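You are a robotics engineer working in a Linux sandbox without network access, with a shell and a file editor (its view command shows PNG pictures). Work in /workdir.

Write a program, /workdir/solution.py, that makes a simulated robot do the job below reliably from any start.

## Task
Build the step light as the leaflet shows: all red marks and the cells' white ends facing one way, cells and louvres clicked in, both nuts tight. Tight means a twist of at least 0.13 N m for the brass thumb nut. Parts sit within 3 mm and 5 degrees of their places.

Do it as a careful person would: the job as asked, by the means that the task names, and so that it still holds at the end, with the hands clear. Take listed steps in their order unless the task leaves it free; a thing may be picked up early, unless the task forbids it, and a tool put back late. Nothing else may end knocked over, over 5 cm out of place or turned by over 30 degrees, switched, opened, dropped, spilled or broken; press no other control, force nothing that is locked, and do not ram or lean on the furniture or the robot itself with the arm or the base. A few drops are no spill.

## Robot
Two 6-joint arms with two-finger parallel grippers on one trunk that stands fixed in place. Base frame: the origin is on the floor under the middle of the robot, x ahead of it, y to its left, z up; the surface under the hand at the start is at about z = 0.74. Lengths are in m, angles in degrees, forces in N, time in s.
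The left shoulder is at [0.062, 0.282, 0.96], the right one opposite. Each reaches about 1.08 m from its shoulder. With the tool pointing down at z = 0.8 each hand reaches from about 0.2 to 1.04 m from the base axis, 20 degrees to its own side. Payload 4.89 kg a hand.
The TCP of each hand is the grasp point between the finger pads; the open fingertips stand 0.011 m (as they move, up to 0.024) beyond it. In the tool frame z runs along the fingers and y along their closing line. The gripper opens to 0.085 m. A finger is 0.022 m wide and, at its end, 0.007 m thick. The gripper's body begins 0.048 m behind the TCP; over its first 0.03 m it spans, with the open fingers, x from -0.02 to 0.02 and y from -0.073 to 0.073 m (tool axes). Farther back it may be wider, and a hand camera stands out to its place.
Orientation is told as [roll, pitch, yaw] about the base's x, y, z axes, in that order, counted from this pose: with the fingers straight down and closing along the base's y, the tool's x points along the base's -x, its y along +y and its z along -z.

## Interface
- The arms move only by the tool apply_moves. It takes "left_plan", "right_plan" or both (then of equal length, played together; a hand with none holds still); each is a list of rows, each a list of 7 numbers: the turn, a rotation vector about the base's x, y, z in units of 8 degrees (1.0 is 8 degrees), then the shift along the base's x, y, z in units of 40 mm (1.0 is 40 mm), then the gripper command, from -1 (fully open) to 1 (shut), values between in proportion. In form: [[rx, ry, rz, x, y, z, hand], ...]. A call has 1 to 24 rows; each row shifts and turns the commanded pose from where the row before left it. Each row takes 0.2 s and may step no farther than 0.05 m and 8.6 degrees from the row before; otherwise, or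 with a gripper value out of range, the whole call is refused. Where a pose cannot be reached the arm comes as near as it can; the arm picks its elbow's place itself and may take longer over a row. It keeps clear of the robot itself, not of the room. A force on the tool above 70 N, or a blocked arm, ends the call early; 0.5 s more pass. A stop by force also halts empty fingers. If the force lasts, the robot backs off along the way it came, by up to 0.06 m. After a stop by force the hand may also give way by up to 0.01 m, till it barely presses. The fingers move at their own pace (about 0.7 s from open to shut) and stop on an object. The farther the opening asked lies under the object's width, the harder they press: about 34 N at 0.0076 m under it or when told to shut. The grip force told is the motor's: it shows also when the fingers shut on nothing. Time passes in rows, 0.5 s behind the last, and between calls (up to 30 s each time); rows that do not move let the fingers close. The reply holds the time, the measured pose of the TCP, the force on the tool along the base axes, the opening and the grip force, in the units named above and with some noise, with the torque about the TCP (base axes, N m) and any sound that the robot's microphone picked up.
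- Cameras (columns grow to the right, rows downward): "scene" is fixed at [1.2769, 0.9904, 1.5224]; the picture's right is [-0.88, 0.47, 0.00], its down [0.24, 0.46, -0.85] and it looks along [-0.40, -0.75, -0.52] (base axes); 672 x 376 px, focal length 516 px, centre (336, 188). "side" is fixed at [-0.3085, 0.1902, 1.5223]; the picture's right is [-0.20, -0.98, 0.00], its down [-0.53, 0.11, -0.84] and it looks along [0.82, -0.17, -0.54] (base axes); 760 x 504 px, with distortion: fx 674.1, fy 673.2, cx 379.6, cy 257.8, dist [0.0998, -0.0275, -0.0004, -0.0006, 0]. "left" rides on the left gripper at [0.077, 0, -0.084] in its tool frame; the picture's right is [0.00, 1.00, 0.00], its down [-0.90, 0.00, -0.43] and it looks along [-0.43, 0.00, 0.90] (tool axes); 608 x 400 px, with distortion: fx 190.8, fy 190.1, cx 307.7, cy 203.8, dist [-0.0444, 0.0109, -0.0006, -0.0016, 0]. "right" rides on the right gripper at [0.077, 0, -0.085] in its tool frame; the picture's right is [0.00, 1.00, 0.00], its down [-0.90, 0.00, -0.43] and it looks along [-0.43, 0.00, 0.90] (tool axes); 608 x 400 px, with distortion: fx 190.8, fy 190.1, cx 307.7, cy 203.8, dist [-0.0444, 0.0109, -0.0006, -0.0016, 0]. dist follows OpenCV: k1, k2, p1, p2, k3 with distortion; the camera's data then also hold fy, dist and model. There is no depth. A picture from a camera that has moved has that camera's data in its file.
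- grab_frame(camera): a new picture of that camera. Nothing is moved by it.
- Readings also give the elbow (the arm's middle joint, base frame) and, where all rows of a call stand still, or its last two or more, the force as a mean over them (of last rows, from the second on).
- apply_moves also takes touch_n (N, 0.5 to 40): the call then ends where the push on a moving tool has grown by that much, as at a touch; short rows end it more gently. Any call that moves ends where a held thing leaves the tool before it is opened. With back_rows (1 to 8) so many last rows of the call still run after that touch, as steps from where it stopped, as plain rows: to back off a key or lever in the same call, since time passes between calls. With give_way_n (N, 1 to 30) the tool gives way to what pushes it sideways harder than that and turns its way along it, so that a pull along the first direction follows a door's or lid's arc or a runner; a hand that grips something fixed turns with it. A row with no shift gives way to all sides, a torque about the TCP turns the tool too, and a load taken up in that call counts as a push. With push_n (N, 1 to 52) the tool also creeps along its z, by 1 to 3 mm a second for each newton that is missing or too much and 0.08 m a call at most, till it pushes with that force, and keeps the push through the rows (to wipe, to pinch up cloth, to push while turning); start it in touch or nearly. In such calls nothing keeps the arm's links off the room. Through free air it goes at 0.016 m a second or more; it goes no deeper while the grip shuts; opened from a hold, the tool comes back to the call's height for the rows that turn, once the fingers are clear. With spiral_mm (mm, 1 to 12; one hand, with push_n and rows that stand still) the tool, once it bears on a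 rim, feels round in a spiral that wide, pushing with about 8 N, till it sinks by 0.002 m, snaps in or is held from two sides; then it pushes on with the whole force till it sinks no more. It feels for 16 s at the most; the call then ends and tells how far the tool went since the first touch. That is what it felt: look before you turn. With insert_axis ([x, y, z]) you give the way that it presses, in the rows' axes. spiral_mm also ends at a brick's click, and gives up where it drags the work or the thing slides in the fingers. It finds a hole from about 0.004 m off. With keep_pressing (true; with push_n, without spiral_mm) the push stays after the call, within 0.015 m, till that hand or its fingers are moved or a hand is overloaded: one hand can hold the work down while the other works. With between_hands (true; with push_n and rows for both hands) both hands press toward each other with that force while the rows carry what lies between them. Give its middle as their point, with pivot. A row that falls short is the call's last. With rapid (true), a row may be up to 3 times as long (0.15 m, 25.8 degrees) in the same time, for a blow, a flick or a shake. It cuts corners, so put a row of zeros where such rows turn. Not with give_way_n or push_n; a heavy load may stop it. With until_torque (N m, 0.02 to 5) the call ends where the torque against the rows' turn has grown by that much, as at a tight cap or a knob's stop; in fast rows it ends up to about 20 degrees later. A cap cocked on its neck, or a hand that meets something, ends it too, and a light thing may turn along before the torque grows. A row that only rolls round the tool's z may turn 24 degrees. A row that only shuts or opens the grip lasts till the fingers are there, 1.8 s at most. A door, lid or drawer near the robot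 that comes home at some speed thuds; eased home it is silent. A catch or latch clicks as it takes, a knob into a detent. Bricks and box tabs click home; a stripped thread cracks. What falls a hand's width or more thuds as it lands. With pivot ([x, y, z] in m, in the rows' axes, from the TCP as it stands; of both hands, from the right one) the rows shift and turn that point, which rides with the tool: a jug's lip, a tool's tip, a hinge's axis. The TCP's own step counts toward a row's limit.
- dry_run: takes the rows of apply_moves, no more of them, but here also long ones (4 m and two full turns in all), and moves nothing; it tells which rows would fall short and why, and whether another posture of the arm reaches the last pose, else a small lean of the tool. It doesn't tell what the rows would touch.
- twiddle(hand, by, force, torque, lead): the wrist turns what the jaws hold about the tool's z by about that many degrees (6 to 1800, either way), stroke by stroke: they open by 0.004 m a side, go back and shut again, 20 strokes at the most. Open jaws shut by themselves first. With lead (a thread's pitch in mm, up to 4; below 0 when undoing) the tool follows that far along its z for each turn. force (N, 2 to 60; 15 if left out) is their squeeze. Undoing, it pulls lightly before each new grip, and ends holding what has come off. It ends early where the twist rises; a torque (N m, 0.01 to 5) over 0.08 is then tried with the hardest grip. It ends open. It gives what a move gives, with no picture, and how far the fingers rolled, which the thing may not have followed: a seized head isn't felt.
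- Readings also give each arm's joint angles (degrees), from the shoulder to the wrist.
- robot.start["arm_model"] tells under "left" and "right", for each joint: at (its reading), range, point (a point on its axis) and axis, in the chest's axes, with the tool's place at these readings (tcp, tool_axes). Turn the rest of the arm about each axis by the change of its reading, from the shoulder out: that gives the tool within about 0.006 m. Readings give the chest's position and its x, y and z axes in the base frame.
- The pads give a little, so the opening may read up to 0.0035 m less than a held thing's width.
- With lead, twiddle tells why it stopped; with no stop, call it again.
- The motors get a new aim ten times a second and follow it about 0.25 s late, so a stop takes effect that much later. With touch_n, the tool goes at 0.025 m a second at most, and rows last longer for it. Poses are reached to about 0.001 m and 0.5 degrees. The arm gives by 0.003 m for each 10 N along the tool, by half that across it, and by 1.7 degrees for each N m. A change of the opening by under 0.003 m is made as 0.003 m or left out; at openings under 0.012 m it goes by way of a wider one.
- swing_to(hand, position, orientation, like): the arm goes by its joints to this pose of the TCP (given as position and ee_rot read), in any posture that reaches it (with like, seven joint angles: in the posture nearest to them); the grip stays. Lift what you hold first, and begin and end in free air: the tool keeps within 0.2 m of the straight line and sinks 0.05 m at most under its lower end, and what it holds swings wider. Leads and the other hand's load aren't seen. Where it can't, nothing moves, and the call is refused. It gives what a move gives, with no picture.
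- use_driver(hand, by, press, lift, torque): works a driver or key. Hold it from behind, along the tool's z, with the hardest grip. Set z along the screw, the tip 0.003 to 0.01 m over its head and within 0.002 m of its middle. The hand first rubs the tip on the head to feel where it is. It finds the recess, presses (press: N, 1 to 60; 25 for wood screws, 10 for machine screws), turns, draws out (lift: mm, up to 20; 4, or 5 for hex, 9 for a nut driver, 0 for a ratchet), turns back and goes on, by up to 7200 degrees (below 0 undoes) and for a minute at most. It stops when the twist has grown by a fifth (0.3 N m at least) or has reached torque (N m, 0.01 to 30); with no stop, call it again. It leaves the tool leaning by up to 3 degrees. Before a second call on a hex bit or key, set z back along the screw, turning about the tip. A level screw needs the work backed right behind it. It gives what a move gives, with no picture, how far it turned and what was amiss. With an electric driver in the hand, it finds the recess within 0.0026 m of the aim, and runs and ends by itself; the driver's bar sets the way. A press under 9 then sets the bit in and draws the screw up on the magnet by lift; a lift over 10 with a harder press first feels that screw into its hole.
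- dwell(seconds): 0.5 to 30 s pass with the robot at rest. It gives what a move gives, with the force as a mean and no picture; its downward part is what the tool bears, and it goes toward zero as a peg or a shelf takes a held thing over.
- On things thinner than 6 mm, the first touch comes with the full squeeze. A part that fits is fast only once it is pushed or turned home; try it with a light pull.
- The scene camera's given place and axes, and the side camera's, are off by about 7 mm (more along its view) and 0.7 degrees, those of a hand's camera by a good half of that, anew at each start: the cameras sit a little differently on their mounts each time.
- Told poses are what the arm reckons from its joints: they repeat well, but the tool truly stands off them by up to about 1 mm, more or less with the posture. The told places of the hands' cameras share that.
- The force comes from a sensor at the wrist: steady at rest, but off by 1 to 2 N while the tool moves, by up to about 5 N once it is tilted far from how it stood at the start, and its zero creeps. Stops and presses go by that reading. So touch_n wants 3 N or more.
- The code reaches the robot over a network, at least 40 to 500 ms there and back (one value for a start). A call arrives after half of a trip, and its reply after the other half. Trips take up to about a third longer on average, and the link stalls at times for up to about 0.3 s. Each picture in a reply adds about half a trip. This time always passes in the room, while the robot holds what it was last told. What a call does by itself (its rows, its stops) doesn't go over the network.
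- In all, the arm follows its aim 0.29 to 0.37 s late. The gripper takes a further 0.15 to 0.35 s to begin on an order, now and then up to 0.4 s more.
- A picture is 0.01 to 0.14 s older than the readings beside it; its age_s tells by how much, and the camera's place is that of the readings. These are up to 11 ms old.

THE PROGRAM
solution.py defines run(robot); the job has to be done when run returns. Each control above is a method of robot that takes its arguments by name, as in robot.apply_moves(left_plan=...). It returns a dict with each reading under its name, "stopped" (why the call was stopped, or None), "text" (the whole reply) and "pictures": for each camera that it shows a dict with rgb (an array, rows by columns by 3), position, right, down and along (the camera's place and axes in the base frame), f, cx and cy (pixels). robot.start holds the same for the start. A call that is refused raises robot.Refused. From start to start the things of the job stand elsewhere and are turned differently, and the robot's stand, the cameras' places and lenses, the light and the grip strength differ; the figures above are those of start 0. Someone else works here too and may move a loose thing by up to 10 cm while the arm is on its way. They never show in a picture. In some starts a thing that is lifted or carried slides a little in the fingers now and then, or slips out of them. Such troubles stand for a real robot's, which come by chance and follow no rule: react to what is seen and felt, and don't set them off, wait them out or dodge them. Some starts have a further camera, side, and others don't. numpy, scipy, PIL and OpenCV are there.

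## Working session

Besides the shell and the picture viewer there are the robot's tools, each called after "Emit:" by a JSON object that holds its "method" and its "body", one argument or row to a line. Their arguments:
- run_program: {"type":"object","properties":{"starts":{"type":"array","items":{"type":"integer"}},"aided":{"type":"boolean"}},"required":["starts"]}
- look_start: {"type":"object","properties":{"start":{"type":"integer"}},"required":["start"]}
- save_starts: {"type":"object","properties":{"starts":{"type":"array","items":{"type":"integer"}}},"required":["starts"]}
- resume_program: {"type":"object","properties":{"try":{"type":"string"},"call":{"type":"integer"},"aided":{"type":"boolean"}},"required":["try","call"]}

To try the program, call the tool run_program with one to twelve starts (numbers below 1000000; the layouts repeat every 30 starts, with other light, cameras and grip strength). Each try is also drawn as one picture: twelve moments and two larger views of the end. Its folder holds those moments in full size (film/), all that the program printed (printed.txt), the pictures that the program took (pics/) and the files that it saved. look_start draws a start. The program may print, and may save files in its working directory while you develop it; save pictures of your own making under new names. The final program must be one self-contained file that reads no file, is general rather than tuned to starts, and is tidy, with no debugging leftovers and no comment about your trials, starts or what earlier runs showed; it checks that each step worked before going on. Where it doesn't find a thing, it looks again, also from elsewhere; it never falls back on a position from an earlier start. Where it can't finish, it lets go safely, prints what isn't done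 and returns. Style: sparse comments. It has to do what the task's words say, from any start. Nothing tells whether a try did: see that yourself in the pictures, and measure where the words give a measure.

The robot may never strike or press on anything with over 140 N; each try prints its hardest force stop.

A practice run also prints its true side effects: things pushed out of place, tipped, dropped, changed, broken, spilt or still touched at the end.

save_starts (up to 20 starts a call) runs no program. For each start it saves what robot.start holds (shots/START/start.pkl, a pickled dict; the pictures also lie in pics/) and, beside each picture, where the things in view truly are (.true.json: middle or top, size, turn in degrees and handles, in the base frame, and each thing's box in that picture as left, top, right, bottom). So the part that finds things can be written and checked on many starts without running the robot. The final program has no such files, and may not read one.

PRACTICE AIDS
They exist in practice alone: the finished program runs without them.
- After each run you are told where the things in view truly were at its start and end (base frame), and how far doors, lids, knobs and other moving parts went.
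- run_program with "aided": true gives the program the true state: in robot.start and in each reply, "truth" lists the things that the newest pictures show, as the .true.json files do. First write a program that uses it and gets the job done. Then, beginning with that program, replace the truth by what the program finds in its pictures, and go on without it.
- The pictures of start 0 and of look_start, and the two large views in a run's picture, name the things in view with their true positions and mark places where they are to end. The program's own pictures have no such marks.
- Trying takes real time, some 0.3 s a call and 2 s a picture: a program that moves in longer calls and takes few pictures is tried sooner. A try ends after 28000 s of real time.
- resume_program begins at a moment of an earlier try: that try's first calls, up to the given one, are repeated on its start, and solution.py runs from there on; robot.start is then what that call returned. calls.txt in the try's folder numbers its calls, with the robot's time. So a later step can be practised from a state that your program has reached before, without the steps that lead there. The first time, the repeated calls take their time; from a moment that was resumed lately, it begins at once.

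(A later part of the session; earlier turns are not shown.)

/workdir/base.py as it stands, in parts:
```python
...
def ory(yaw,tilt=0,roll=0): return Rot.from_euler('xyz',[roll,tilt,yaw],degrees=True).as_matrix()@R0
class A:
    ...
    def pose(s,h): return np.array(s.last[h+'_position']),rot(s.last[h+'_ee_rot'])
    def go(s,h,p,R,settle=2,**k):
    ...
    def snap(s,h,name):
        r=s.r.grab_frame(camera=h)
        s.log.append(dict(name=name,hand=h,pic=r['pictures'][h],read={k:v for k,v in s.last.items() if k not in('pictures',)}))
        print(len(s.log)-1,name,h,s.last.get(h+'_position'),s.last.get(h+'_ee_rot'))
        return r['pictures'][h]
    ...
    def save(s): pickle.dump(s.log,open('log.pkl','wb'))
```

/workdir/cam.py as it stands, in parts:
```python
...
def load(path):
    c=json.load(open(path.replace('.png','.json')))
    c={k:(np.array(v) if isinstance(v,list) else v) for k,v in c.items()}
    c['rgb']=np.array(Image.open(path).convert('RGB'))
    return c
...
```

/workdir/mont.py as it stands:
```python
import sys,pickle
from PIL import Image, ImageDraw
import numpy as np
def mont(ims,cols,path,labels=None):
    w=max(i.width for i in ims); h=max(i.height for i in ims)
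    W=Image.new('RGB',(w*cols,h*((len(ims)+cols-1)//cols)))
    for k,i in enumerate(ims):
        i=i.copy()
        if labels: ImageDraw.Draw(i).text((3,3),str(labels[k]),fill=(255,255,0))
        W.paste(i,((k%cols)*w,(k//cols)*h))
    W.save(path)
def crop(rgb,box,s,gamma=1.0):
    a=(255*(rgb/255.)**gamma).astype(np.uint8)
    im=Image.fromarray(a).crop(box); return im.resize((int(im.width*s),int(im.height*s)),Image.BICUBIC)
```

View /workdir/tmp/a.png

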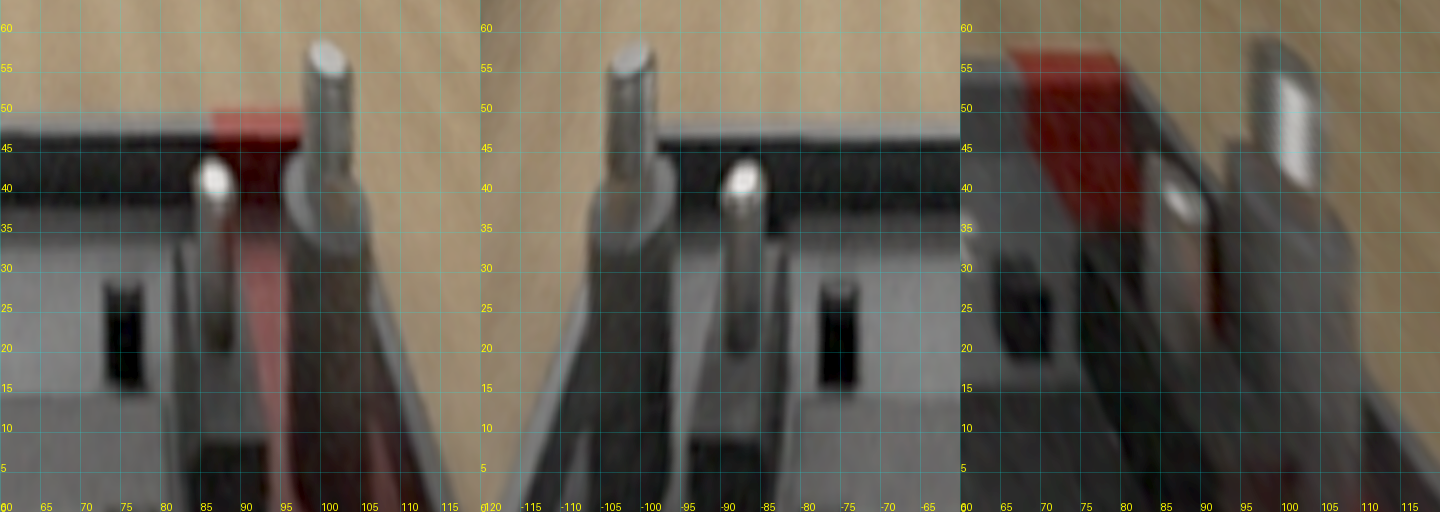

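View /workdir/tmp/b.png

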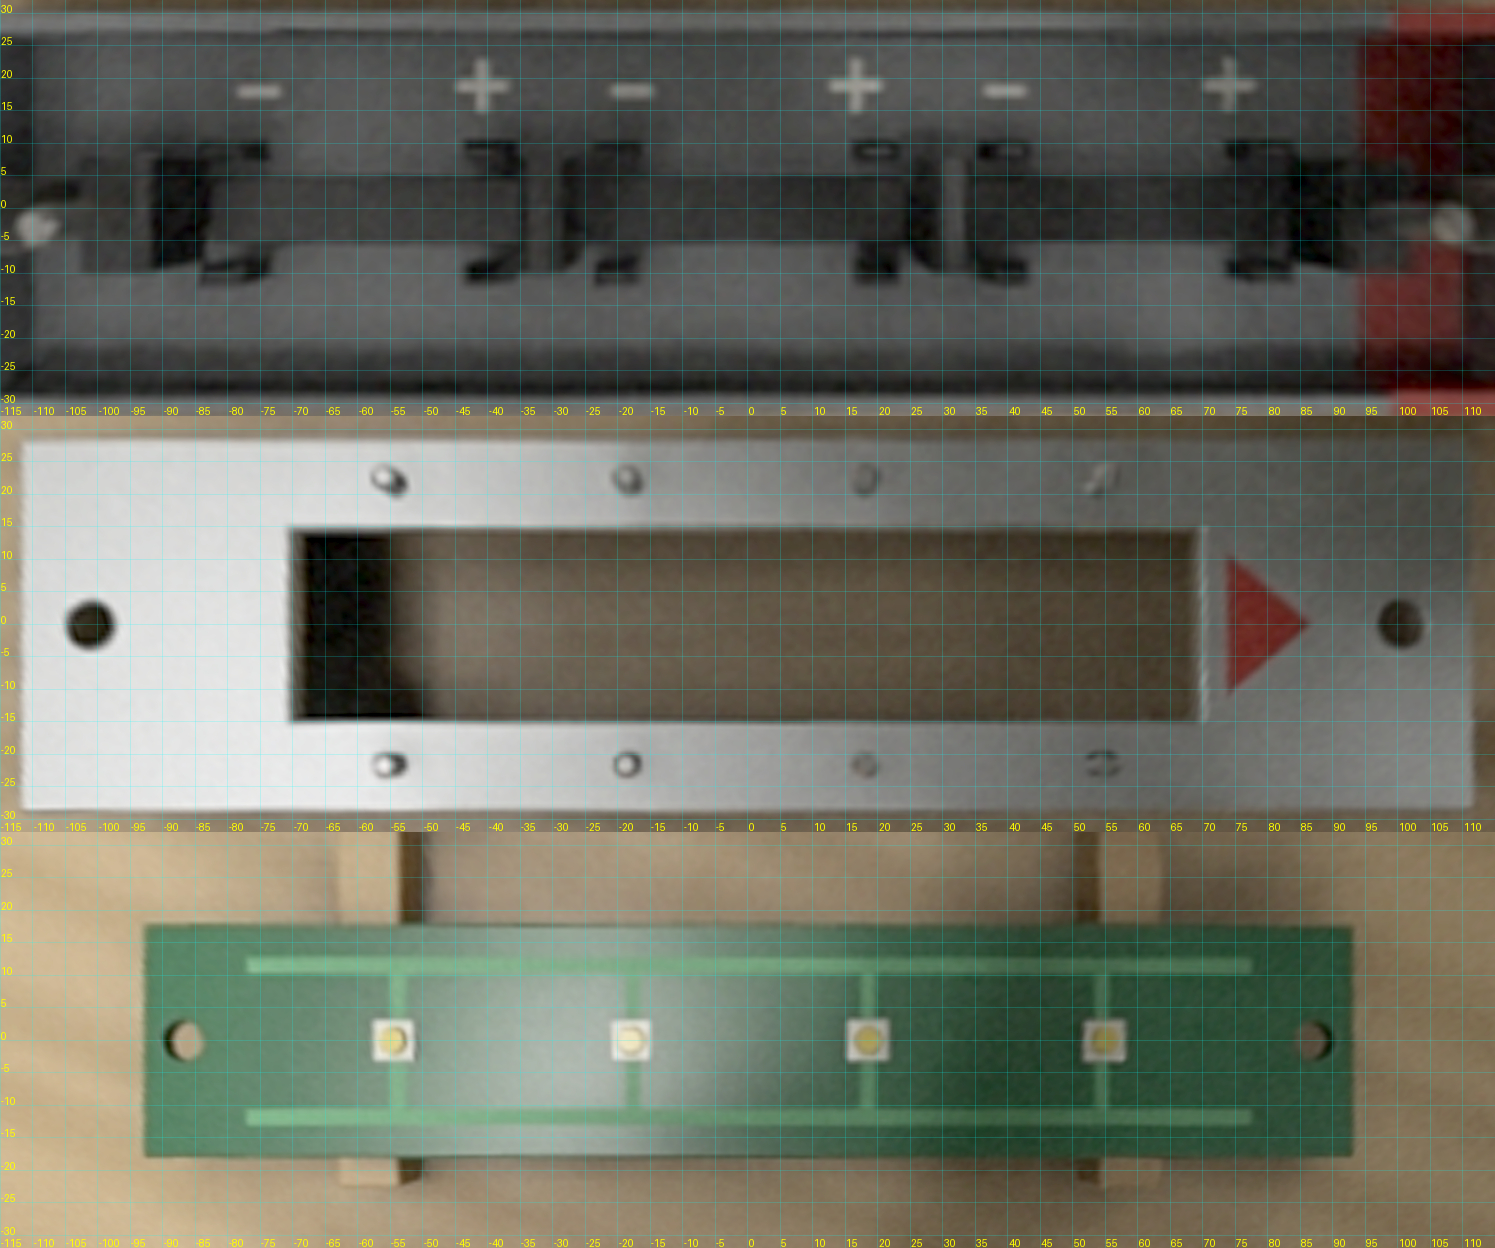

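```bash
cd /workdir
python3 - <<'E'
from PIL import Image
import sys; sys.path.insert(0,'/workdir')
from mont import mont
ims=[];lab=[]
for s in range(1,25):
    h='left' if s%2 else 'right'
    ims.append(Image.open(f'/workdir/shots/{s}/pics/000_{h}.png').crop((0,20,608,340)).resize((380,200),Image.LANCZOS)); lab.append(f'{s} {h}')
mont(ims,4,'/workdir/tmp/a.png',lab)
E
cat base.py > solution.py; cat >> solution.py <<'E'
def show(a,h,tag):
    r=a.last; print(tag,r['clock'],r[h+'_position'],r[h+'_ee_rot'],r[h+'_ft_force'],r.get(h+'_mean force'),r[h+'_gripper_width'],r[h+'_gripper_force'],r['stopped'])
    for l in r['text'].split('\n'):
        if not l.startswith(('clock','left_','right_','chest','left joints','right joints')): print('   >',l)
def rows(a,h,rs,**k):
    a.last=a.r.apply_moves(**{h+'_plan':[list(np.array(r[:3])/8)+list(np.array(r[3:6])/40)+[a.g[h]] for r in rs]},**k)
def run(robot):
    a=A(robot); h='left'
    a.go(h,[0.72,0.22,0.80],ory(0)); show(a,h,'go')
    for k in range(2):
        rows(a,h,[[0]*6]); show(a,h,'zero')
    for d in (0.3,0.3,0.3,-0.3,-0.3,-0.3,1,-1):
        rows(a,h,[[0,0,0,d,d,d]]); show(a,h,'step %s'%d)
    for d in (0.2,0.2,-0.2,-0.2):
        rows(a,h,[[d,d,d,0,0,0]]); show(a,h,'turn %s'%d)
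    for g in (-1,-0.6,-0.2,0.2,0.6,1):
        a.g[h]=g; a.go(h,[0.72,0.22,0.775],ory(0),settle=5); show(a,h,'g %s'%g); a.snap(h,'g')
        rows(a,h,[[0,0,0,0,0,-1.5]]*22,touch_n=4); show(a,h,'touch')
        rows(a,h,[[0]*6]*3); show(a,h,'rest')
    a.go(h,[0.72,0.22,0.82],ory(0))
    # drag the board along its rails by pressing on it
    a.g[h]=0
    a.go(h,[0.967,0.233,0.83],ory(-26,-20)); show(a,h,'over')
    R=ory(-26,-20); p=np.array([0.967,0.233,0.766])-R@np.array([0.011,0,0.022])
    a.go(h,p,R); show(a,h,'near')
    rows(a,h,[[0,0,0,0,0,-1]]*20,touch_n=4); show(a,h,'touch')
    rows(a,h,[[0]*6]*3); show(a,h,'rest')
    u=-np.array([np.cos(np.radians(-26)),np.sin(np.radians(-26))])
    for k in range(3):
        rows(a,h,[[0,0,0,u[0]*2,u[1]*2,0]]*5); show(a,h,'drag')
    rows(a,h,[[0,0,0,0,0,20]]*3); a.snap(h,'after')
    a.save()
E
```

```text
(no output)
```

View /workdir/tmp/a.png

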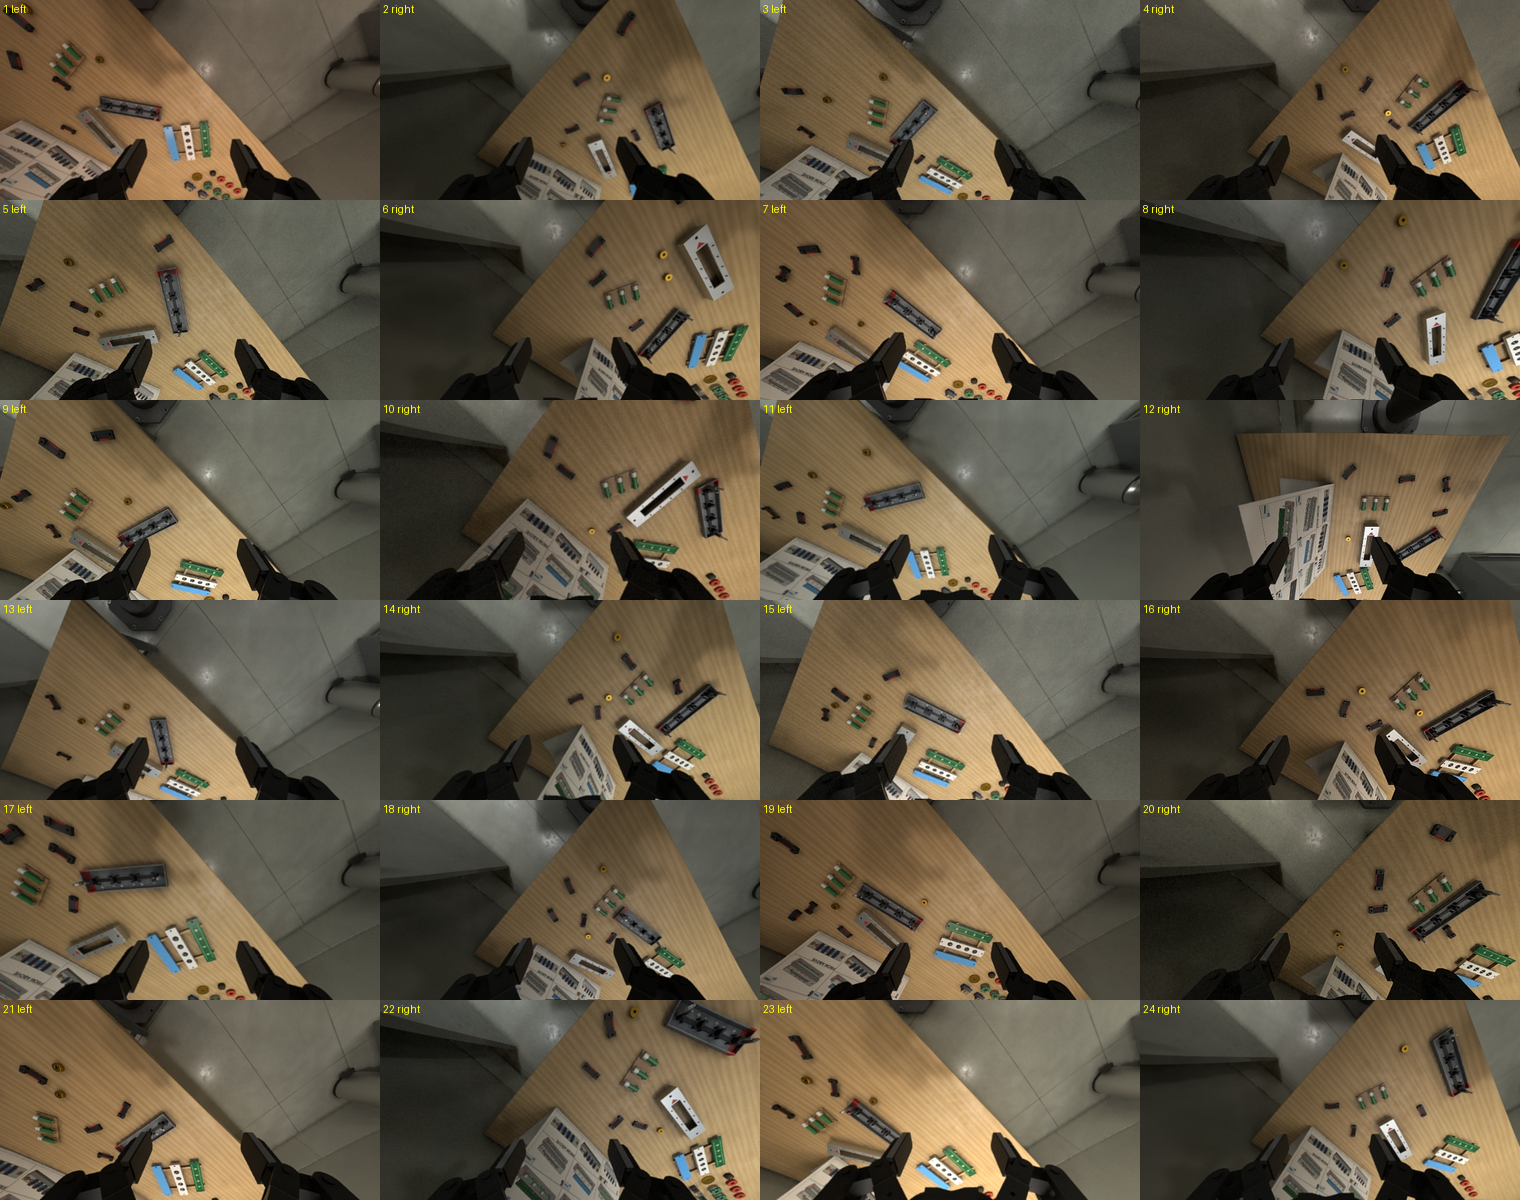

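Emit:
{"method": "run_program", "body": {
  "starts": [0]
}}

```text
start 0: the program ran to its end; ended at 74 s after 49 calls; force stops 0; side effects: none; picture: runs/005_start0/film.png
truly, at the start (base frame, m): step light housing middle [0.642, 0.077, 0.769], turned 141.0 degrees; green lamp board middle [0.837, 0.296, 0.751], turned -116.0 degrees; white reflector middle [0.902, 0.265, 0.755], turned -116.0 degrees; blue lens middle [0.967, 0.233, 0.753], turned -116.0 degrees; step light cover middle [0.804, -0.02, 0.757], turned -140.0 degrees; green cell middle [0.599, -0.059, 0.753], turned -137.0 degrees; green cell middle [0.628, -0.09, 0.753], turned -137.0 degrees; green cell middle [0.657, -0.12, 0.753], turned -137.0 degrees; brass thumb nut middle [0.531, -0.217, 0.746], turned -178.0 degrees; brass thumb nut middle [0.603, 0.007, 0.746], turned 33.0 degrees; black louvre middle [0.951, -0.018, 0.745], turned 91.0 degrees; black louvre middle [0.85, -0.128, 0.745], turned 179.0 degrees; black louvre middle [0.715, -0.319, 0.745], turned 95.0 degrees; black louvre middle [0.462, -0.062, 0.745], turned 107.0 degrees; cell rest middle [0.627, -0.089, 0.746], turned -137.0 degrees; parts rest middle [0.902, 0.265, 0.745], turned -116.0 degrees
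truly, at the end (base frame, m): step light housing middle [0.642, 0.077, 0.769], turned 141.0 degrees; green lamp board middle [0.837, 0.296, 0.751], turned -116.0 degrees; white reflector middle [0.902, 0.265, 0.755], turned -116.0 degrees; blue lens middle [0.958, 0.237, 0.753], turned -117.0 degrees; step light cover middle [0.804, -0.02, 0.757], turned -140.0 degrees; green cell middle [0.599, -0.059, 0.753], turned -137.0 degrees; green cell middle [0.628, -0.09, 0.753], turned -137.0 degrees; green cell middle [0.657, -0.12, 0.753], turned -137.0 degrees; brass thumb nut middle [0.531, -0.217, 0.746], turned -178.0 degrees; brass thumb nut middle [0.603, 0.007, 0.746], turned 33.0 degrees; black louvre middle [0.951, -0.018, 0.745], turned 91.0 degrees; black louvre middle [0.85, -0.128, 0.745], turned 179.0 degrees; black louvre middle [0.715, -0.319, 0.745], turned 95.0 degrees; black louvre middle [0.462, -0.062, 0.745], turned 107.0 degrees; parts rest middle [0.902, 0.265, 0.745], turned -116.0 degrees; brass clamp washer middle [1.128, 0.354, 0.744], turned 135.0 degrees
t
rest 44.1 [0.7204, 0.22, 0.7632] [0.0, 0.0, 0.0] [0.6, 0.3, 0.4] [0.29, 0.54, 0.61] 0.034 0.1 None
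g 0.6 46.1 [0.7192, 0.22, 0.7746] [0.0, 0.0, 0.0] [0.9, 0.4, 0.5] [0.68, 0.37, 0.26] 0.0172 0.0 None
4 g left [0.7192, 0.22, 0.7746] [0.0, 0.0, 0.0]
touch 48.8 [0.7196, 0.2194, 0.7643] [0.0, 0.0, 0.0] [0.3, 0.6, 1.0] None 0.0172 0.1 stopped in row 9 (left hand): the force on the tool changed by as much as was asked; the commanded pose now lies on the row's line, as far along as the tool got
   > stopped in row 9 (left hand): the force on the tool changed by as much as was asked; the commanded pose now lies on the row's line, as far along as the tool got
rest 50.2 [0.7197, 0.2194, 0.7643] [0.0, 0.0, 0.0] [0.5, 0.6, 0.5] [0.42, 0.48, 0.62] 0.0172 0.0 None
g 1 52.2 [0.7202, 0.2206, 0.775] [0.0, 0.0, 0.0] [0.1, 0.3, 0.1] [0.17, 0.31, 0.23] 0.0 26.5 None
5 g left [0.7202, 0.2206, 0.775] [0.0, 0.0, 0.0]
touch 55.0 [0.7204, 0.2206, 0.7639] [0.0, 0.0, 0.0] [-0.4, 0.1, 1.0] None 0.0 27.6 stopped in row 10 (left hand): the force on the tool changed by as much as was asked; the commanded pose now lies on the row's line, as far along as the tool got
   > stopped in row 10 (left hand): the force on the tool changed by as much as was asked; the commanded pose now lies on the row's line, as far along as the tool got
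rest 56.4 [0.7204, 0.2205, 0.7639] [0.0, 0.0, 0.0] [0.3, 0.1, 0.6] [0.1, 0.08, 0.69] 0.0 26.4 None
over 60.5 [0.9663, 0.2332, 0.8294] [-0.2, -19.9, -25.8] [-0.1, 0.3, 1.0] [0.43, -0.08, 1.28] 0.0432 0.1 None
near 61.9 [0.97, 0.2316, 0.7905] [0.3, -19.9, -26.4] [-0.1, -0.3, 1.3] [0.21, 0.11, 0.9] 0.0432 0.0 None
touch 65.5 [0.9703, 0.2316, 0.7806] [0.2, -19.9, -26.4] [-0.4, -0.4, 1.9] None 0.0432 0.0 stopped in row 15 (left hand): the force on the tool changed by as much as was asked; the commanded pose now lies on the row's line, as far along as the tool got
   > stopped in row 15 (left hand): the force on the tool changed by as much as was asked; the commanded pose now lies on the row's line, as far along as the tool got
rest 66.9 [0.9703, 0.2316, 0.7806] [0.3, -19.9, -26.4] [-0.2, -0.2, 1.3] [-0.42, -0.27, 1.56] 0.0432 0.0 None
drag 68.7 [0.9609, 0.2367, 0.7809] [0.3, -20.0, -26.4] [0.2, -0.2, 0.6] None 0.0432 0.1 None
drag 70.4 [0.9521, 0.2411, 0.7808] [0.3, -20.0, -26.4] [0.3, 0.1, 1.1] None 0.0432 0.1 None
drag 72.2 [0.9426, 0.2455, 0.7807] [0.3, -20.0, -26.4] [-0.4, 0.1, 1.0] None 0.0432 0.1 None
6 after left [0.9431, 0.2457, 0.8401] [0.3, -19.9, -26.4]
```

```bash
cd /workdir; grep -v '   >' runs/005_start0/printed.txt | cut -c1-125 | head -42; python3 -c "
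from mont import *
L=pickle.load(open('runs/005_start0/log.pkl','rb'))
mont([crop(L[i]['pic']['rgb'],(100,190,508,400),1.2,0.6) for i in range(6)],3,'tmp/a.png')"
```

```text
go 2.3 [0.72, 0.2199, 0.7995] [0.0, 0.0, 0.0] [0.3, 0.2, 0.2] [1.11, 0.04, -0.27] 0.0853 0.1 None
zero 3.3 [0.72, 0.22, 0.7996] [0.0, 0.0, 0.0] [0.4, -0.1, 0.3] [0.26, 0.18, 0.28] 0.0853 0.1 None
zero 4.3 [0.72, 0.22, 0.7996] [0.0, 0.0, 0.0] [0.4, 0.2, 0.4] [0.28, 0.21, 0.26] 0.0853 0.1 None
step 0.3 5.2 [0.72, 0.22, 0.7996] [0.0, 0.0, 0.0] [0.4, 0.3, 0.3] None 0.0853 0.2 None
step 0.3 6.2 [0.7206, 0.2208, 0.8006] [0.0, 0.0, 0.0] [0.5, 0.2, 0.3] None 0.0853 0.0 None
step 0.3 7.2 [0.7206, 0.2207, 0.8005] [0.0, 0.0, 0.0] [0.2, -0.1, 0.2] None 0.0853 0.1 None
step -0.3 8.1 [0.7206, 0.2207, 0.8005] [0.0, 0.0, 0.0] [0.4, -0.1, 0.0] None 0.0853 0.0 None
step -0.3 9.1 [0.7206, 0.2207, 0.8005] [0.0, 0.0, 0.0] [0.2, 0.0, 0.1] None 0.0853 0.1 None
step -0.3 10.0 [0.7202, 0.2201, 0.7994] [0.0, 0.0, 0.0] [0.3, 0.0, 0.2] None 0.0853 0.0 None
step 1 11.0 [0.7205, 0.221, 0.8004] [0.0, 0.0, 0.0] [0.4, 0.0, 0.3] None 0.0853 0.1 None
step -1 12.0 [0.7201, 0.2203, 0.8002] [0.0, 0.0, 0.0] [0.6, 0.5, 0.3] None 0.0853 0.1 None
turn 0.2 12.9 [0.7202, 0.2204, 0.8003] [0.0, 0.0, 0.0] [0.6, 0.3, 0.1] None 0.0853 0.2 None
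turn 0.2 13.9 [0.7202, 0.2202, 0.7991] [0.2, 0.4, 0.5] [0.8, 0.4, 0.2] None 0.0853 0.1 None
turn -0.2 14.9 [0.7202, 0.2202, 0.7992] [0.2, 0.4, 0.5] [0.5, 0.5, 0.2] None 0.0853 0.1 None
turn -0.2 15.8 [0.7201, 0.2202, 0.7992] [0.0, 0.0, 0.0] [0.6, 0.1, 0.6] None 0.0853 0.0 None
g -1 17.8 [0.72, 0.2201, 0.7757] [0.0, 0.0, 0.0] [0.4, 0.6, 0.2] [0.44, 0.34, -0.01] 0.0853 0.0 None
0 g left [0.72, 0.2201, 0.7757] [0.0, 0.0, 0.0]
touch 22.5 [0.7202, 0.2197, 0.7508] [0.0, 0.0, 0.0] [0.5, 0.4, 1.0] None 0.0853 0.1 stopped in row 19 (left hand): the force 
rest 23.9 [0.7202, 0.2197, 0.7508] [0.0, 0.0, 0.0] [0.5, 0.5, 0.9] [0.45, 0.38, 0.74] 0.0853 0.2 None
g -0.6 25.8 [0.7198, 0.2198, 0.7752] [0.0, 0.0, 0.0] [0.5, 0.4, 0.1] [0.39, 0.31, 0.19] 0.0684 0.0 None
1 g left [0.7198, 0.2198, 0.7752] [0.0, 0.0, 0.0]
touch 29.6 [0.7198, 0.2198, 0.7567] [0.0, 0.0, 0.0] [0.2, 0.4, 0.9] None 0.0684 0.0 stopped in row 14 (left hand): the force 
rest 31.0 [0.7198, 0.2198, 0.7567] [0.0, 0.0, 0.0] [0.5, 0.3, 0.4] [0.51, 0.36, 0.57] 0.0684 0.0 None
g -0.2 33.0 [0.7196, 0.2207, 0.7749] [0.0, -0.1, 0.0] [0.3, 0.4, 0.2] [0.49, 0.48, 0.35] 0.0512 0.1 None
2 g left [0.7196, 0.2207, 0.7749] [0.0, -0.1, 0.0]
touch 36.3 [0.7198, 0.2203, 0.7608] [0.0, 0.0, 0.0] [0.2, 0.3, 0.8] None 0.0512 0.0 stopped in row 12 (left hand): the force 
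rest 37.6 [0.7199, 0.2203, 0.7608] [0.0, -0.1, 0.0] [0.7, 0.1, 0.5] [0.45, 0.23, 0.51] 0.0512 0.0 None
g 0.2 39.6 [0.7202, 0.2203, 0.7748] [0.0, 0.0, 0.0] [0.3, 0.2, 0.2] [0.16, 0.11, 0.32] 0.034 0.1 None
3 g left [0.7202, 0.2203, 0.7748] [0.0, 0.0, 0.0]
touch 42.7 [0.7204, 0.22, 0.7631] [0.0, 0.0, 0.0] [0.3, 0.4, 1.1] None 0.034 0.1 stopped in row 11 (left hand): the force on 
rest 44.1 [0.7204, 0.22, 0.7632] [0.0, 0.0, 0.0] [0.6, 0.3, 0.4] [0.29, 0.54, 0.61] 0.034 0.1 None
g 0.6 46.1 [0.7192, 0.22, 0.7746] [0.0, 0.0, 0.0] [0.9, 0.4, 0.5] [0.68, 0.37, 0.26] 0.0172 0.0 None
4 g left [0.7192, 0.22, 0.7746] [0.0, 0.0, 0.0]
touch 48.8 [0.7196, 0.2194, 0.7643] [0.0, 0.0, 0.0] [0.3, 0.6, 1.0] None 0.0172 0.1 stopped in row 9 (left hand): the force o
rest 50.2 [0.7197, 0.2194, 0.7643] [0.0, 0.0, 0.0] [0.5, 0.6, 0.5] [0.42, 0.48, 0.62] 0.0172 0.0 None
g 1 52.2 [0.7202, 0.2206, 0.775] [0.0, 0.0, 0.0] [0.1, 0.3, 0.1] [0.17, 0.31, 0.23] 0.0 26.5 None
5 g left [0.7202, 0.2206, 0.775] [0.0, 0.0, 0.0]
touch 55.0 [0.7204, 0.2206, 0.7639] [0.0, 0.0, 0.0] [-0.4, 0.1, 1.0] None 0.0 27.6 stopped in row 10 (left hand): the force o
rest 56.4 [0.7204, 0.2205, 0.7639] [0.0, 0.0, 0.0] [0.3, 0.1, 0.6] [0.1, 0.08, 0.69] 0.0 26.4 None
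over 60.5 [0.9663, 0.2332, 0.8294] [-0.2, -19.9, -25.8] [-0.1, 0.3, 1.0] [0.43, -0.08, 1.28] 0.0432 0.1 None
near 61.9 [0.97, 0.2316, 0.7905] [0.3, -19.9, -26.4] [-0.1, -0.3, 1.3] [0.21, 0.11, 0.9] 0.0432 0.0 None
touch 65.5 [0.9703, 0.2316, 0.7806] [0.2, -19.9, -26.4] [-0.4, -0.4, 1.9] None 0.0432 0.0 stopped in row 15 (left hand): the 
```

View /workdir/tmp/a.png

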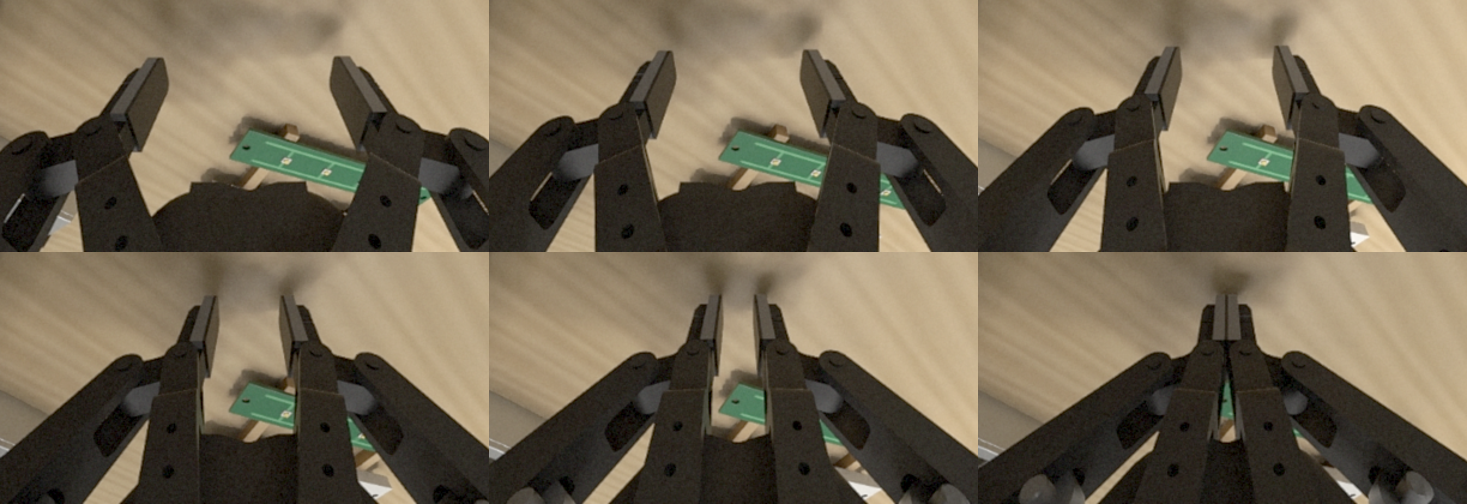

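```bash
cd /workdir
cat base.py > solution.py; cat >> solution.py <<'E'
def run(robot):
    a=A(robot); h='left'
    p,R=a.pose(h); rng=np.random.default_rng(0)
    def do(rs,tag,**k):
        nonlocal p,R
        a.last=robot.apply_moves(left_plan=[list(np.array(r[:3])/8)+list(np.array(r[3:6])/40)+[-1] for r in rs],**k)
        for r in rs:
            p=p+np.array(r[3:])*1e-3; R=Rot.from_rotvec(r[:3],degrees=True).as_matrix()@R
        pm,Rm=a.pose(h)
        print(tag,np.round((pm-p)*1e3,1),np.round(Rot.from_matrix(Rm@R.T).as_rotvec(degrees=True),1))
    do([[0,0,3,15,-10,-20]]*8+[[0]*6],'go')
    for s in (3,6,12,30):
        for k in range(3):
            d=rng.normal(size=2)*2; w=rng.normal()*1
            do([[0,0,w,d[0],d[1],s],[0]*6,[0,0,0,0,0,-s],[0]*6],'hop %d'%s)
    for s in (0.5,1,2):
        do([[0,0,0,0,0,20]],'up')
        for k in range(3): do([[0,0,0,0,0,-s]]*6,'down %s'%s)
    for k in range(4):
        d=rng.normal(size=3)*10; w=rng.normal(size=3)*2
        do([[*w,*d]],'rnd'); do([[0]*6],'  still'); do([[*-w,*-d]],'back')
    do([[0,0,0,0,0,20]],'up')
    for k in range(4): do([[0,0,0,0,0,-2.5]]*3,'touchdown',touch_n=5)
    for k in range(3): do([[0,0,0,0,0,-2.5]]*3,'give',give_way_n=5)
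E
```

```text
(no output)
```

Emit:
{"method": "run_program", "body": {
  "starts": [0]
}}

```text
start 0: the program ran to its end; ended at 64 s after 45 calls; force stops 0; side effects: none; picture: runs/006_start0/film.png
truly, at the start (base frame, m): step light housing middle [0.642, 0.077, 0.769], turned 141.0 degrees; green lamp board middle [0.837, 0.296, 0.751], turned -116.0 degrees; white reflector middle [0.902, 0.265, 0.755], turned -116.0 degrees; blue lens middle [0.967, 0.233, 0.753], turned -116.0 degrees; step light cover middle [0.804, -0.02, 0.757], turned -140.0 degrees; green cell middle [0.599, -0.059, 0.753], turned -137.0 degrees; green cell middle [0.628, -0.09, 0.753], turned -137.0 degrees; green cell middle [0.657, -0.12, 0.753], turned -137.0 degrees; brass thumb nut middle [0.531, -0.217, 0.746], turned -178.0 degrees; brass thumb nut middle [0.603, 0.007, 0.746], turned 33.0 degrees; black louvre middle [0.951, -0.018, 0.745], turned 91.0 degrees; black louvre middle [0.85, -0.128, 0.745], turned 179.0 degrees; black louvre middle [0.715, -0.319, 0.745], turned 95.0 degrees; black louvre middle [0.462, -0.062, 0.745], turned 107.0 degrees; cell rest middle [0.627, -0.089, 0.746], turned -137.0 degrees; parts rest middle [0.902, 0.265, 0.745], turned -116.0 degrees
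truly, at the end (base frame, m): step light housing middle [0.642, 0.077, 0.769], turned 141.0 degrees; green lamp board middle [0.837, 0.296, 0.751], turned -116.0 degrees; white reflector middle [0.902, 0.265, 0.755], turned -116.0 degrees; blue lens middle [0.967, 0.233, 0.753], turned -116.0 degrees; step light cover middle [0.804, -0.02, 0.757], turned -140.0 degrees; green cell middle [0.599, -0.059, 0.753], turned -137.0 degrees; green cell middle [0.628, -0.09, 0.753], turned -137.0 degrees; green cell middle [0.657, -0.12, 0.753], turned -137.0 degrees; brass thumb nut middle [0.531, -0.217, 0.746], turned -178.0 degrees; brass thumb nut middle [0.603, 0.007, 0.746], turned 33.0 degrees; black louvre middle [0.951, -0.018, 0.745], turned 91.0 degrees; black louvre middle [0.85, -0.128, 0.745], turned 179.0 degrees; black louvre middle [0.715, -0.319, 0.745], turned 95.0 degrees; black louvre middle [0.462, -0.062, 0.745], turned 107.0 degrees; parts rest middle [0.902, 0.265, 0.745], turned -116.0 degrees; cell rest middle [0.627, -0.089, 0.746], turned -137.0 degrees
go [-0.  -0.2  0.1] [-0.3 -0.1 -0.1]
hop 3 [-0.3  0.2  0.4] [-0.3 -0.1 -0.2]
hop 3 [ 0.  -0.1  0.3] [-0.3 -0.1 -0.1]
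hop 3 [-0.2 -0.1 -0.2] [-0.3 -0.1  0.1]
hop 6 [ 0.4 -0.  -0.2] [-0.3 -0.1  0.1]
hop 6 [-0.2  0.   0.3] [-0.3 -0.1  0.3]
hop 6 [ 0.1  0.  -0.1] [-0.3 -0.1  0.1]
hop 12 [ 0.1 -0.3  0.1] [-0.3 -0.1  0.3]
hop 12 [-0.7  0.1 -0.3] [-0.3 -0.1 -0.1]
hop 12 [-0.1 -0.  -0.1] [-0.3 -0.1  0.1]
hop 30 [ 0.2 -0.1 -0.1] [-0.1  0.1 -0.1]
hop 30 [-0.2  0.2  0.3] [-0.1 -0.   0.1]
hop 30 [ 0.4 -0.   0.3] [-0.1  0.1  0.2]
up [0.1 0.1 0.3] [-0.1  0.1  0.2]
down 0.5 [ 0.1 -0.  -0. ] [-0.1  0.1  0.2]
down 0.5 [ 0.1  0.3 -0. ] [-0.1  0.1  0.2]
down 0.5 [-0.   0.1  0.1] [-0.1  0.1  0.2]
up [0.3 0.2 0.3] [-0.1  0.1  0.2]
down 1 [-0.   0.1 -0.1] [-0.1  0.1  0.2]
down 1 [0.4 0.1 0.2] [-0.1  0.1  0.2]
down 1 [0.1 0.1 0.2] [-0.1  0.1  0.2]
up [ 0.1  0.1 -0.5] [-0.1  0.1  0.2]
down 2 [ 0.3 -0.  -0.7] [-0.1  0.1  0.2]
down 2 [ 0.1  0.2 -0.4] [-0.1  0.1  0.2]
down 2 [ 0.5 -0.   0.4] [-0.1  0.1  0.2]
rnd [-0.1 -0.1 -0. ] [-0.2 -0.2  0.1]
  still [-0.1 -0.1  0.1] [-0.3 -0.1  0. ]
back [-0.2  0.1  0.2] [-0.   0.1  0.3]
rnd [-0.4 -0.1  0.2] [ 0.2 -0.  -0.2]
  still [-0.6 -0.2  0.1] [ 0.2 -0.1 -0.2]
back [0.5 0.4 0.4] [ 0.1  0.1 -0.1]
rnd [-0.   0.3  0.4] [-0.  -0.2  0.1]
  still [0.2 0.7 0.1] [ 0. -0.  0.]
back [0.1 0.6 0.2] [ 0.  -0.1  0.3]
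rnd [0.1 0.5 0. ] [0.  0.1 0.1]
  still [-0.   0.2  0.1] [0.1 0.3 0.1]
back [-0.2 -0.   0.4] [ 0.1 -0.2 -0.2]
up [-0.3  0.4 -0.5] [ 0.  -0.3 -0.2]
touchdown [-0.4  0.1  0.5] [ 0.1 -0.3 -0.2]
touchdown [-0.2  0.3 -0. ] [ 0.1 -0.3 -0.2]
touchdown [-0.3  0.2  0.1] [ 0.1 -0.3 -0.2]
touchdown [-0.1  0.2 -0.1] [ 0.1 -0.3 -0.2]
give [-0.2  0.2  0.4] [ 0.1 -0.3 -0.2]
give [-0.   0.5  0.2] [ 0.1 -0.3 -0.2]
give [-0.1  0.4  0.3] [ 0.1 -0.3 -0.2]
```

```bash
cd /workdir
mkdir -p src; cat > src/10_base.py <<'E'
"""Builds the step light: cells, board, reflector, lens, cover, louvres and nuts.

Lengths are in mm and angles in degrees; poses are 4 x 4 matrices in the base frame.
A hand's frame has its origin at the TCP, z up along the fingers and the camera towards -x.
A part's frame has its origin in the middle of its underside and x towards its red mark.
"""
import itertools

import cv2
import numpy as np
from scipy.spatial.transform import Rotation

TABLE = 740.0
WIDE_OPEN = 85.3
FLIP = np.diag([-1.0, 1.0, -1.0])


class Trouble(Exception):
    """A step did not work."""


def pose(x=0.0, y=0.0, z=0.0, yaw=0.0, pitch=0.0, roll=0.0):
    T = np.eye(4)
    T[:3, :3] = Rotation.from_euler("xyz", [roll, pitch, yaw], degrees=True).as_matrix()
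    T[:3, 3] = x, y, z
    return T


def twist(v):
    """The pose of a shift v[:3] and a rotation vector v[3:]."""
    T = np.eye(4)
    T[:3, :3] = Rotation.from_rotvec(v[3:], degrees=True).as_matrix()
    T[:3, 3] = v[:3]
    return T


def untwist(T):
    return np.r_[T[:3, 3], Rotation.from_matrix(T[:3, :3]).as_rotvec(degrees=True)]


def frame(axes, origin):
    u, _, v = np.linalg.svd(np.array(axes, float).T)
    T = np.eye(4)
    T[:3, :3], T[:3, 3] = u @ v, origin
    return T


def inv(T):
    return np.linalg.inv(T)


def apply(T, points):
    return np.asarray(points, float) @ T[:3, :3].T + T[:3, 3]


def shifted(T, x=0.0, y=0.0, z=0.0):
    T = T.copy()
    T[:3, 3] += x, y, z
    return T


def wrap(angle):
    return (angle + 180.0) % 360.0 - 180.0


def lean_and_yaw(T):
    """Splits an orientation into a level rotation vector and the yaw that precedes it."""
    axis = np.cross([0.0, 0.0, 1.0], T[:3, 2])
    size = np.linalg.norm(axis)
    lean = axis / max(size, 1e-12) * np.degrees(np.arctan2(size, T[2, 2]))
    R = Rotation.from_rotvec(-lean, degrees=True).as_matrix() @ T[:3, :3]
    return lean, np.degrees(np.arctan2(R[1, 0], R[0, 0]))


def yaw_of(T):
    return lean_and_yaw(T)[1]


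def tilt_of(T):
    return np.linalg.norm(lean_and_yaw(T)[0])


def apart(A, B):
    return np.linalg.norm(A[:2, 3] - B[:2, 3])


def box(x0, x1, y0, y1, z0, z1):
    return np.array([sorted((x0, x1)), sorted((y0, y1)), sorted((z0, z1))], float).T


def fingertip(opening):
    """How far the fingertips stand beyond the TCP."""
    return np.interp(opening, [0, 17, 34, 51, 60, 68, 77, 85.3], [24, 24.3, 23.1, 20.8, 18.9, 16.7, 13.9, 10.8])


def gripper_boxes(opening):
    tip, half = -fingertip(opening), opening / 2
    boxes = [box(-22, 22, -73, 73, 48, 78)]
    for s in (-1, 1):
        boxes += [box(-11, 11, s * half, s * (half + 7.5), tip, tip + 14),
                  box(-11, 11, s * half, s * (half + 14), tip + 14, tip + 38),
                  box(-20, 20, s * min(half, 12 + half / 2), s * (half + 28), tip + 38, 50)]
    return boxes
E
cat > src/20_arm.py <<'E'


class Hand:
    """One arm: its reach, its moves and its camera."""

    SHOULDER_Z, OFFSET, WRIST, TOOL = 960.0, 134.0, 100.0, 242.0
    STRETCH, ROLL_LIMIT = 806.0, 166.0

    def __init__(self, robot, name):
        self.robot, self.name = robot, name
        self.side = 1 if name == "left" else -1
        start = robot.start
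        model = start["arm_model"][name]
        chest = frame(start["chest axes"], 1000 * np.array(start["chest position"]))
        self.base = apply(chest, 1000 * np.array(model["point"][0]))[:2]
        self.note(start)
        self.aim = chest @ frame(FLIP @ model["tool_axes"], np.zeros(3))
        self.aim[:3, 3] = self.at[:3, 3]
        self.mount = inv(self.aim) @ camera_pose(start["pictures"][name])
        self.lens_fix = np.eye(4)
        self.calibrated = False
        self.asked = WIDE_OPEN
        self.load = None

    def note(self, reply):
        roll, pitch, yaw = reply[self.name + "_ee_rot"]
        self.at = pose(*1000 * np.array(reply[self.name + "_position"]), yaw, pitch, roll)
        self.opening = 1000 * reply[self.name + "_gripper_width"]
        self.force = np.array(reply.get(self.name + "_mean force", reply[self.name + "_ft_force"]))
        self.reply = reply
        return reply

    def posture(self, T):
        """For a pose: how far the arm is stretched, the wrist's roll, and the arm's heading."""
        wrist = T[:3, 3] + self.TOOL * T[:3, 2] - [*self.base, self.SHOULDER_Z]
        radius = max(np.hypot(*wrist[:2]), self.OFFSET)
        heading = np.arctan2(wrist[1], wrist[0]) + self.side * np.arcsin(self.OFFSET / radius)
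        normal = np.array([-np.sin(heading), np.cos(heading), 0.0])
        outward = np.cross(normal, T[:3, 2])
        outward /= np.linalg.norm(outward)
        forearm_end = wrist - self.WRIST * outward
        stretch = np.linalg.norm(forearm_end - normal * (forearm_end @ normal))
        roll = np.arctan2(np.cross(outward, T[:3, 0]) @ T[:3, 2], outward @ T[:3, 0])
        return stretch, np.degrees(roll), np.degrees(heading)

    def reaches(self, T, spare=0.0):
        stretch, roll, _ = self.posture(T)
        return 170 < stretch < self.STRETCH - spare and abs(roll) < self.ROLL_LIMIT

    def line(self, start, goal, step=36.0, turn=7.5):
        """Poses along a straight line; the yaw goes the way that the wrist allows."""
        ends = []
        for T in (start, goal):
            lean, yaw = lean_and_yaw(T)
            _, roll, heading = self.posture(T)
            ends.append(np.r_[T[:3, 3], lean, heading + roll + wrap(yaw - heading - roll)])
        change = ends[1] - ends[0]
        angle = np.hypot(np.linalg.norm(change[3:6]), change[6])
        rows = int(np.ceil(max(np.linalg.norm(change[:3]) / step, angle / turn, 1e-6)))
        pace = np.ones(1) if rows == 1 else np.r_[0.5, np.ones(rows - 1), 0.5]
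        between = ends[0] + np.outer(np.cumsum(pace) / pace.sum(), change)
        return [twist(v[:6]) @ pose(yaw=v[6]) for v in between]

    def follow(self, poses, **options):
        """Plays the poses as rows; returns why it was stopped, if it was."""
        grip = float(np.clip(1 - 2 * self.asked / WIDE_OPEN, -1, 1))
        for first in range(0, len(poses), 24):
            chain = [self.aim] + poses[first:first + 24]
            rows = []
            for A, B in zip(chain, chain[1:]):
                turn = Rotation.from_matrix(B[:3, :3] @ A[:3, :3].T).as_rotvec(degrees=True)
                rows.append([*map(float, turn / 8), *map(float, (B[:3, 3] - A[:3, 3]) / 40), grip])
            reply = self.note(self.robot.apply_moves(**{self.name + "_plan": rows}, **options))
            self.aim = chain[-1]
            if reply["stopped"]:
                self.aim = self.nearest_on(chain)
                return reply["stopped"]
        return None

    def nearest_on(self, chain):
        fine = [A @ twist(untwist(inv(A) @ B) * k / 20) for A, B in zip(chain, chain[1:]) for k in range(21)]
        best = min(fine, key=lambda T: np.linalg.norm(untwist(inv(self.at) @ T)))
        return best if np.linalg.norm(untwist(inv(self.at) @ best)) < 2 else self.at.copy()

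    def move(self, goal, step=36.0, **options):
        return self.follow(self.line(self.aim, goal, step), **options)

    def rest(self, rows=1):
        return self.follow([self.aim] * rows)

    def look(self):
        return Shot(self.robot.grab_frame(camera=self.name)["pictures"][self.name], self)
E
cat > src/30_shot.py <<'E'


def camera_pose(picture):
    return frame([picture["right"], picture["down"], picture["along"]], 1000 * np.array(picture["position"]))


class Shot:
    def __init__(self, picture, hand):
        pass
E
cat > build.py <<'E'
import glob,sys
s=''.join(open(f).read() for f in sorted(glob.glob('src/*.py')))
open('core.py','w').write(s)
if len(sys.argv)>1: s+='\n\n'+open(sys.argv[1]+'.py').read()
open('solution.py','w').write(s)
E
cat > survey_dev.py <<'E'
import pickle
def run(robot):
    H={n:Hand(robot,n) for n in('left','right')}
    log=[]
    for n,h in H.items():
        for x,pitch in ((520,0),(740,0),(850,-15)):
            T=pose(x,h.side*230,1060,0,pitch)
            st=h.move(T); h.rest()
            print(n,np.round(untwist(inv(T)@h.at),1),st,np.round(h.posture(T),1),h.reply[n+'_joint angles'])
            r=robot.grab_frame(camera=n)
            log.append(dict(hand=n,pic=r['pictures'][n],opening=h.opening,mount=h.mount))
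        h.move(pose(340,h.side*470,1100))
        print(np.round(h.at[:3,3]),h.reply[n+'_joint angles'])
    pickle.dump(log,open('log.pkl','wb'))
E
python3 build.py survey_dev
```

```text
(no output)
```

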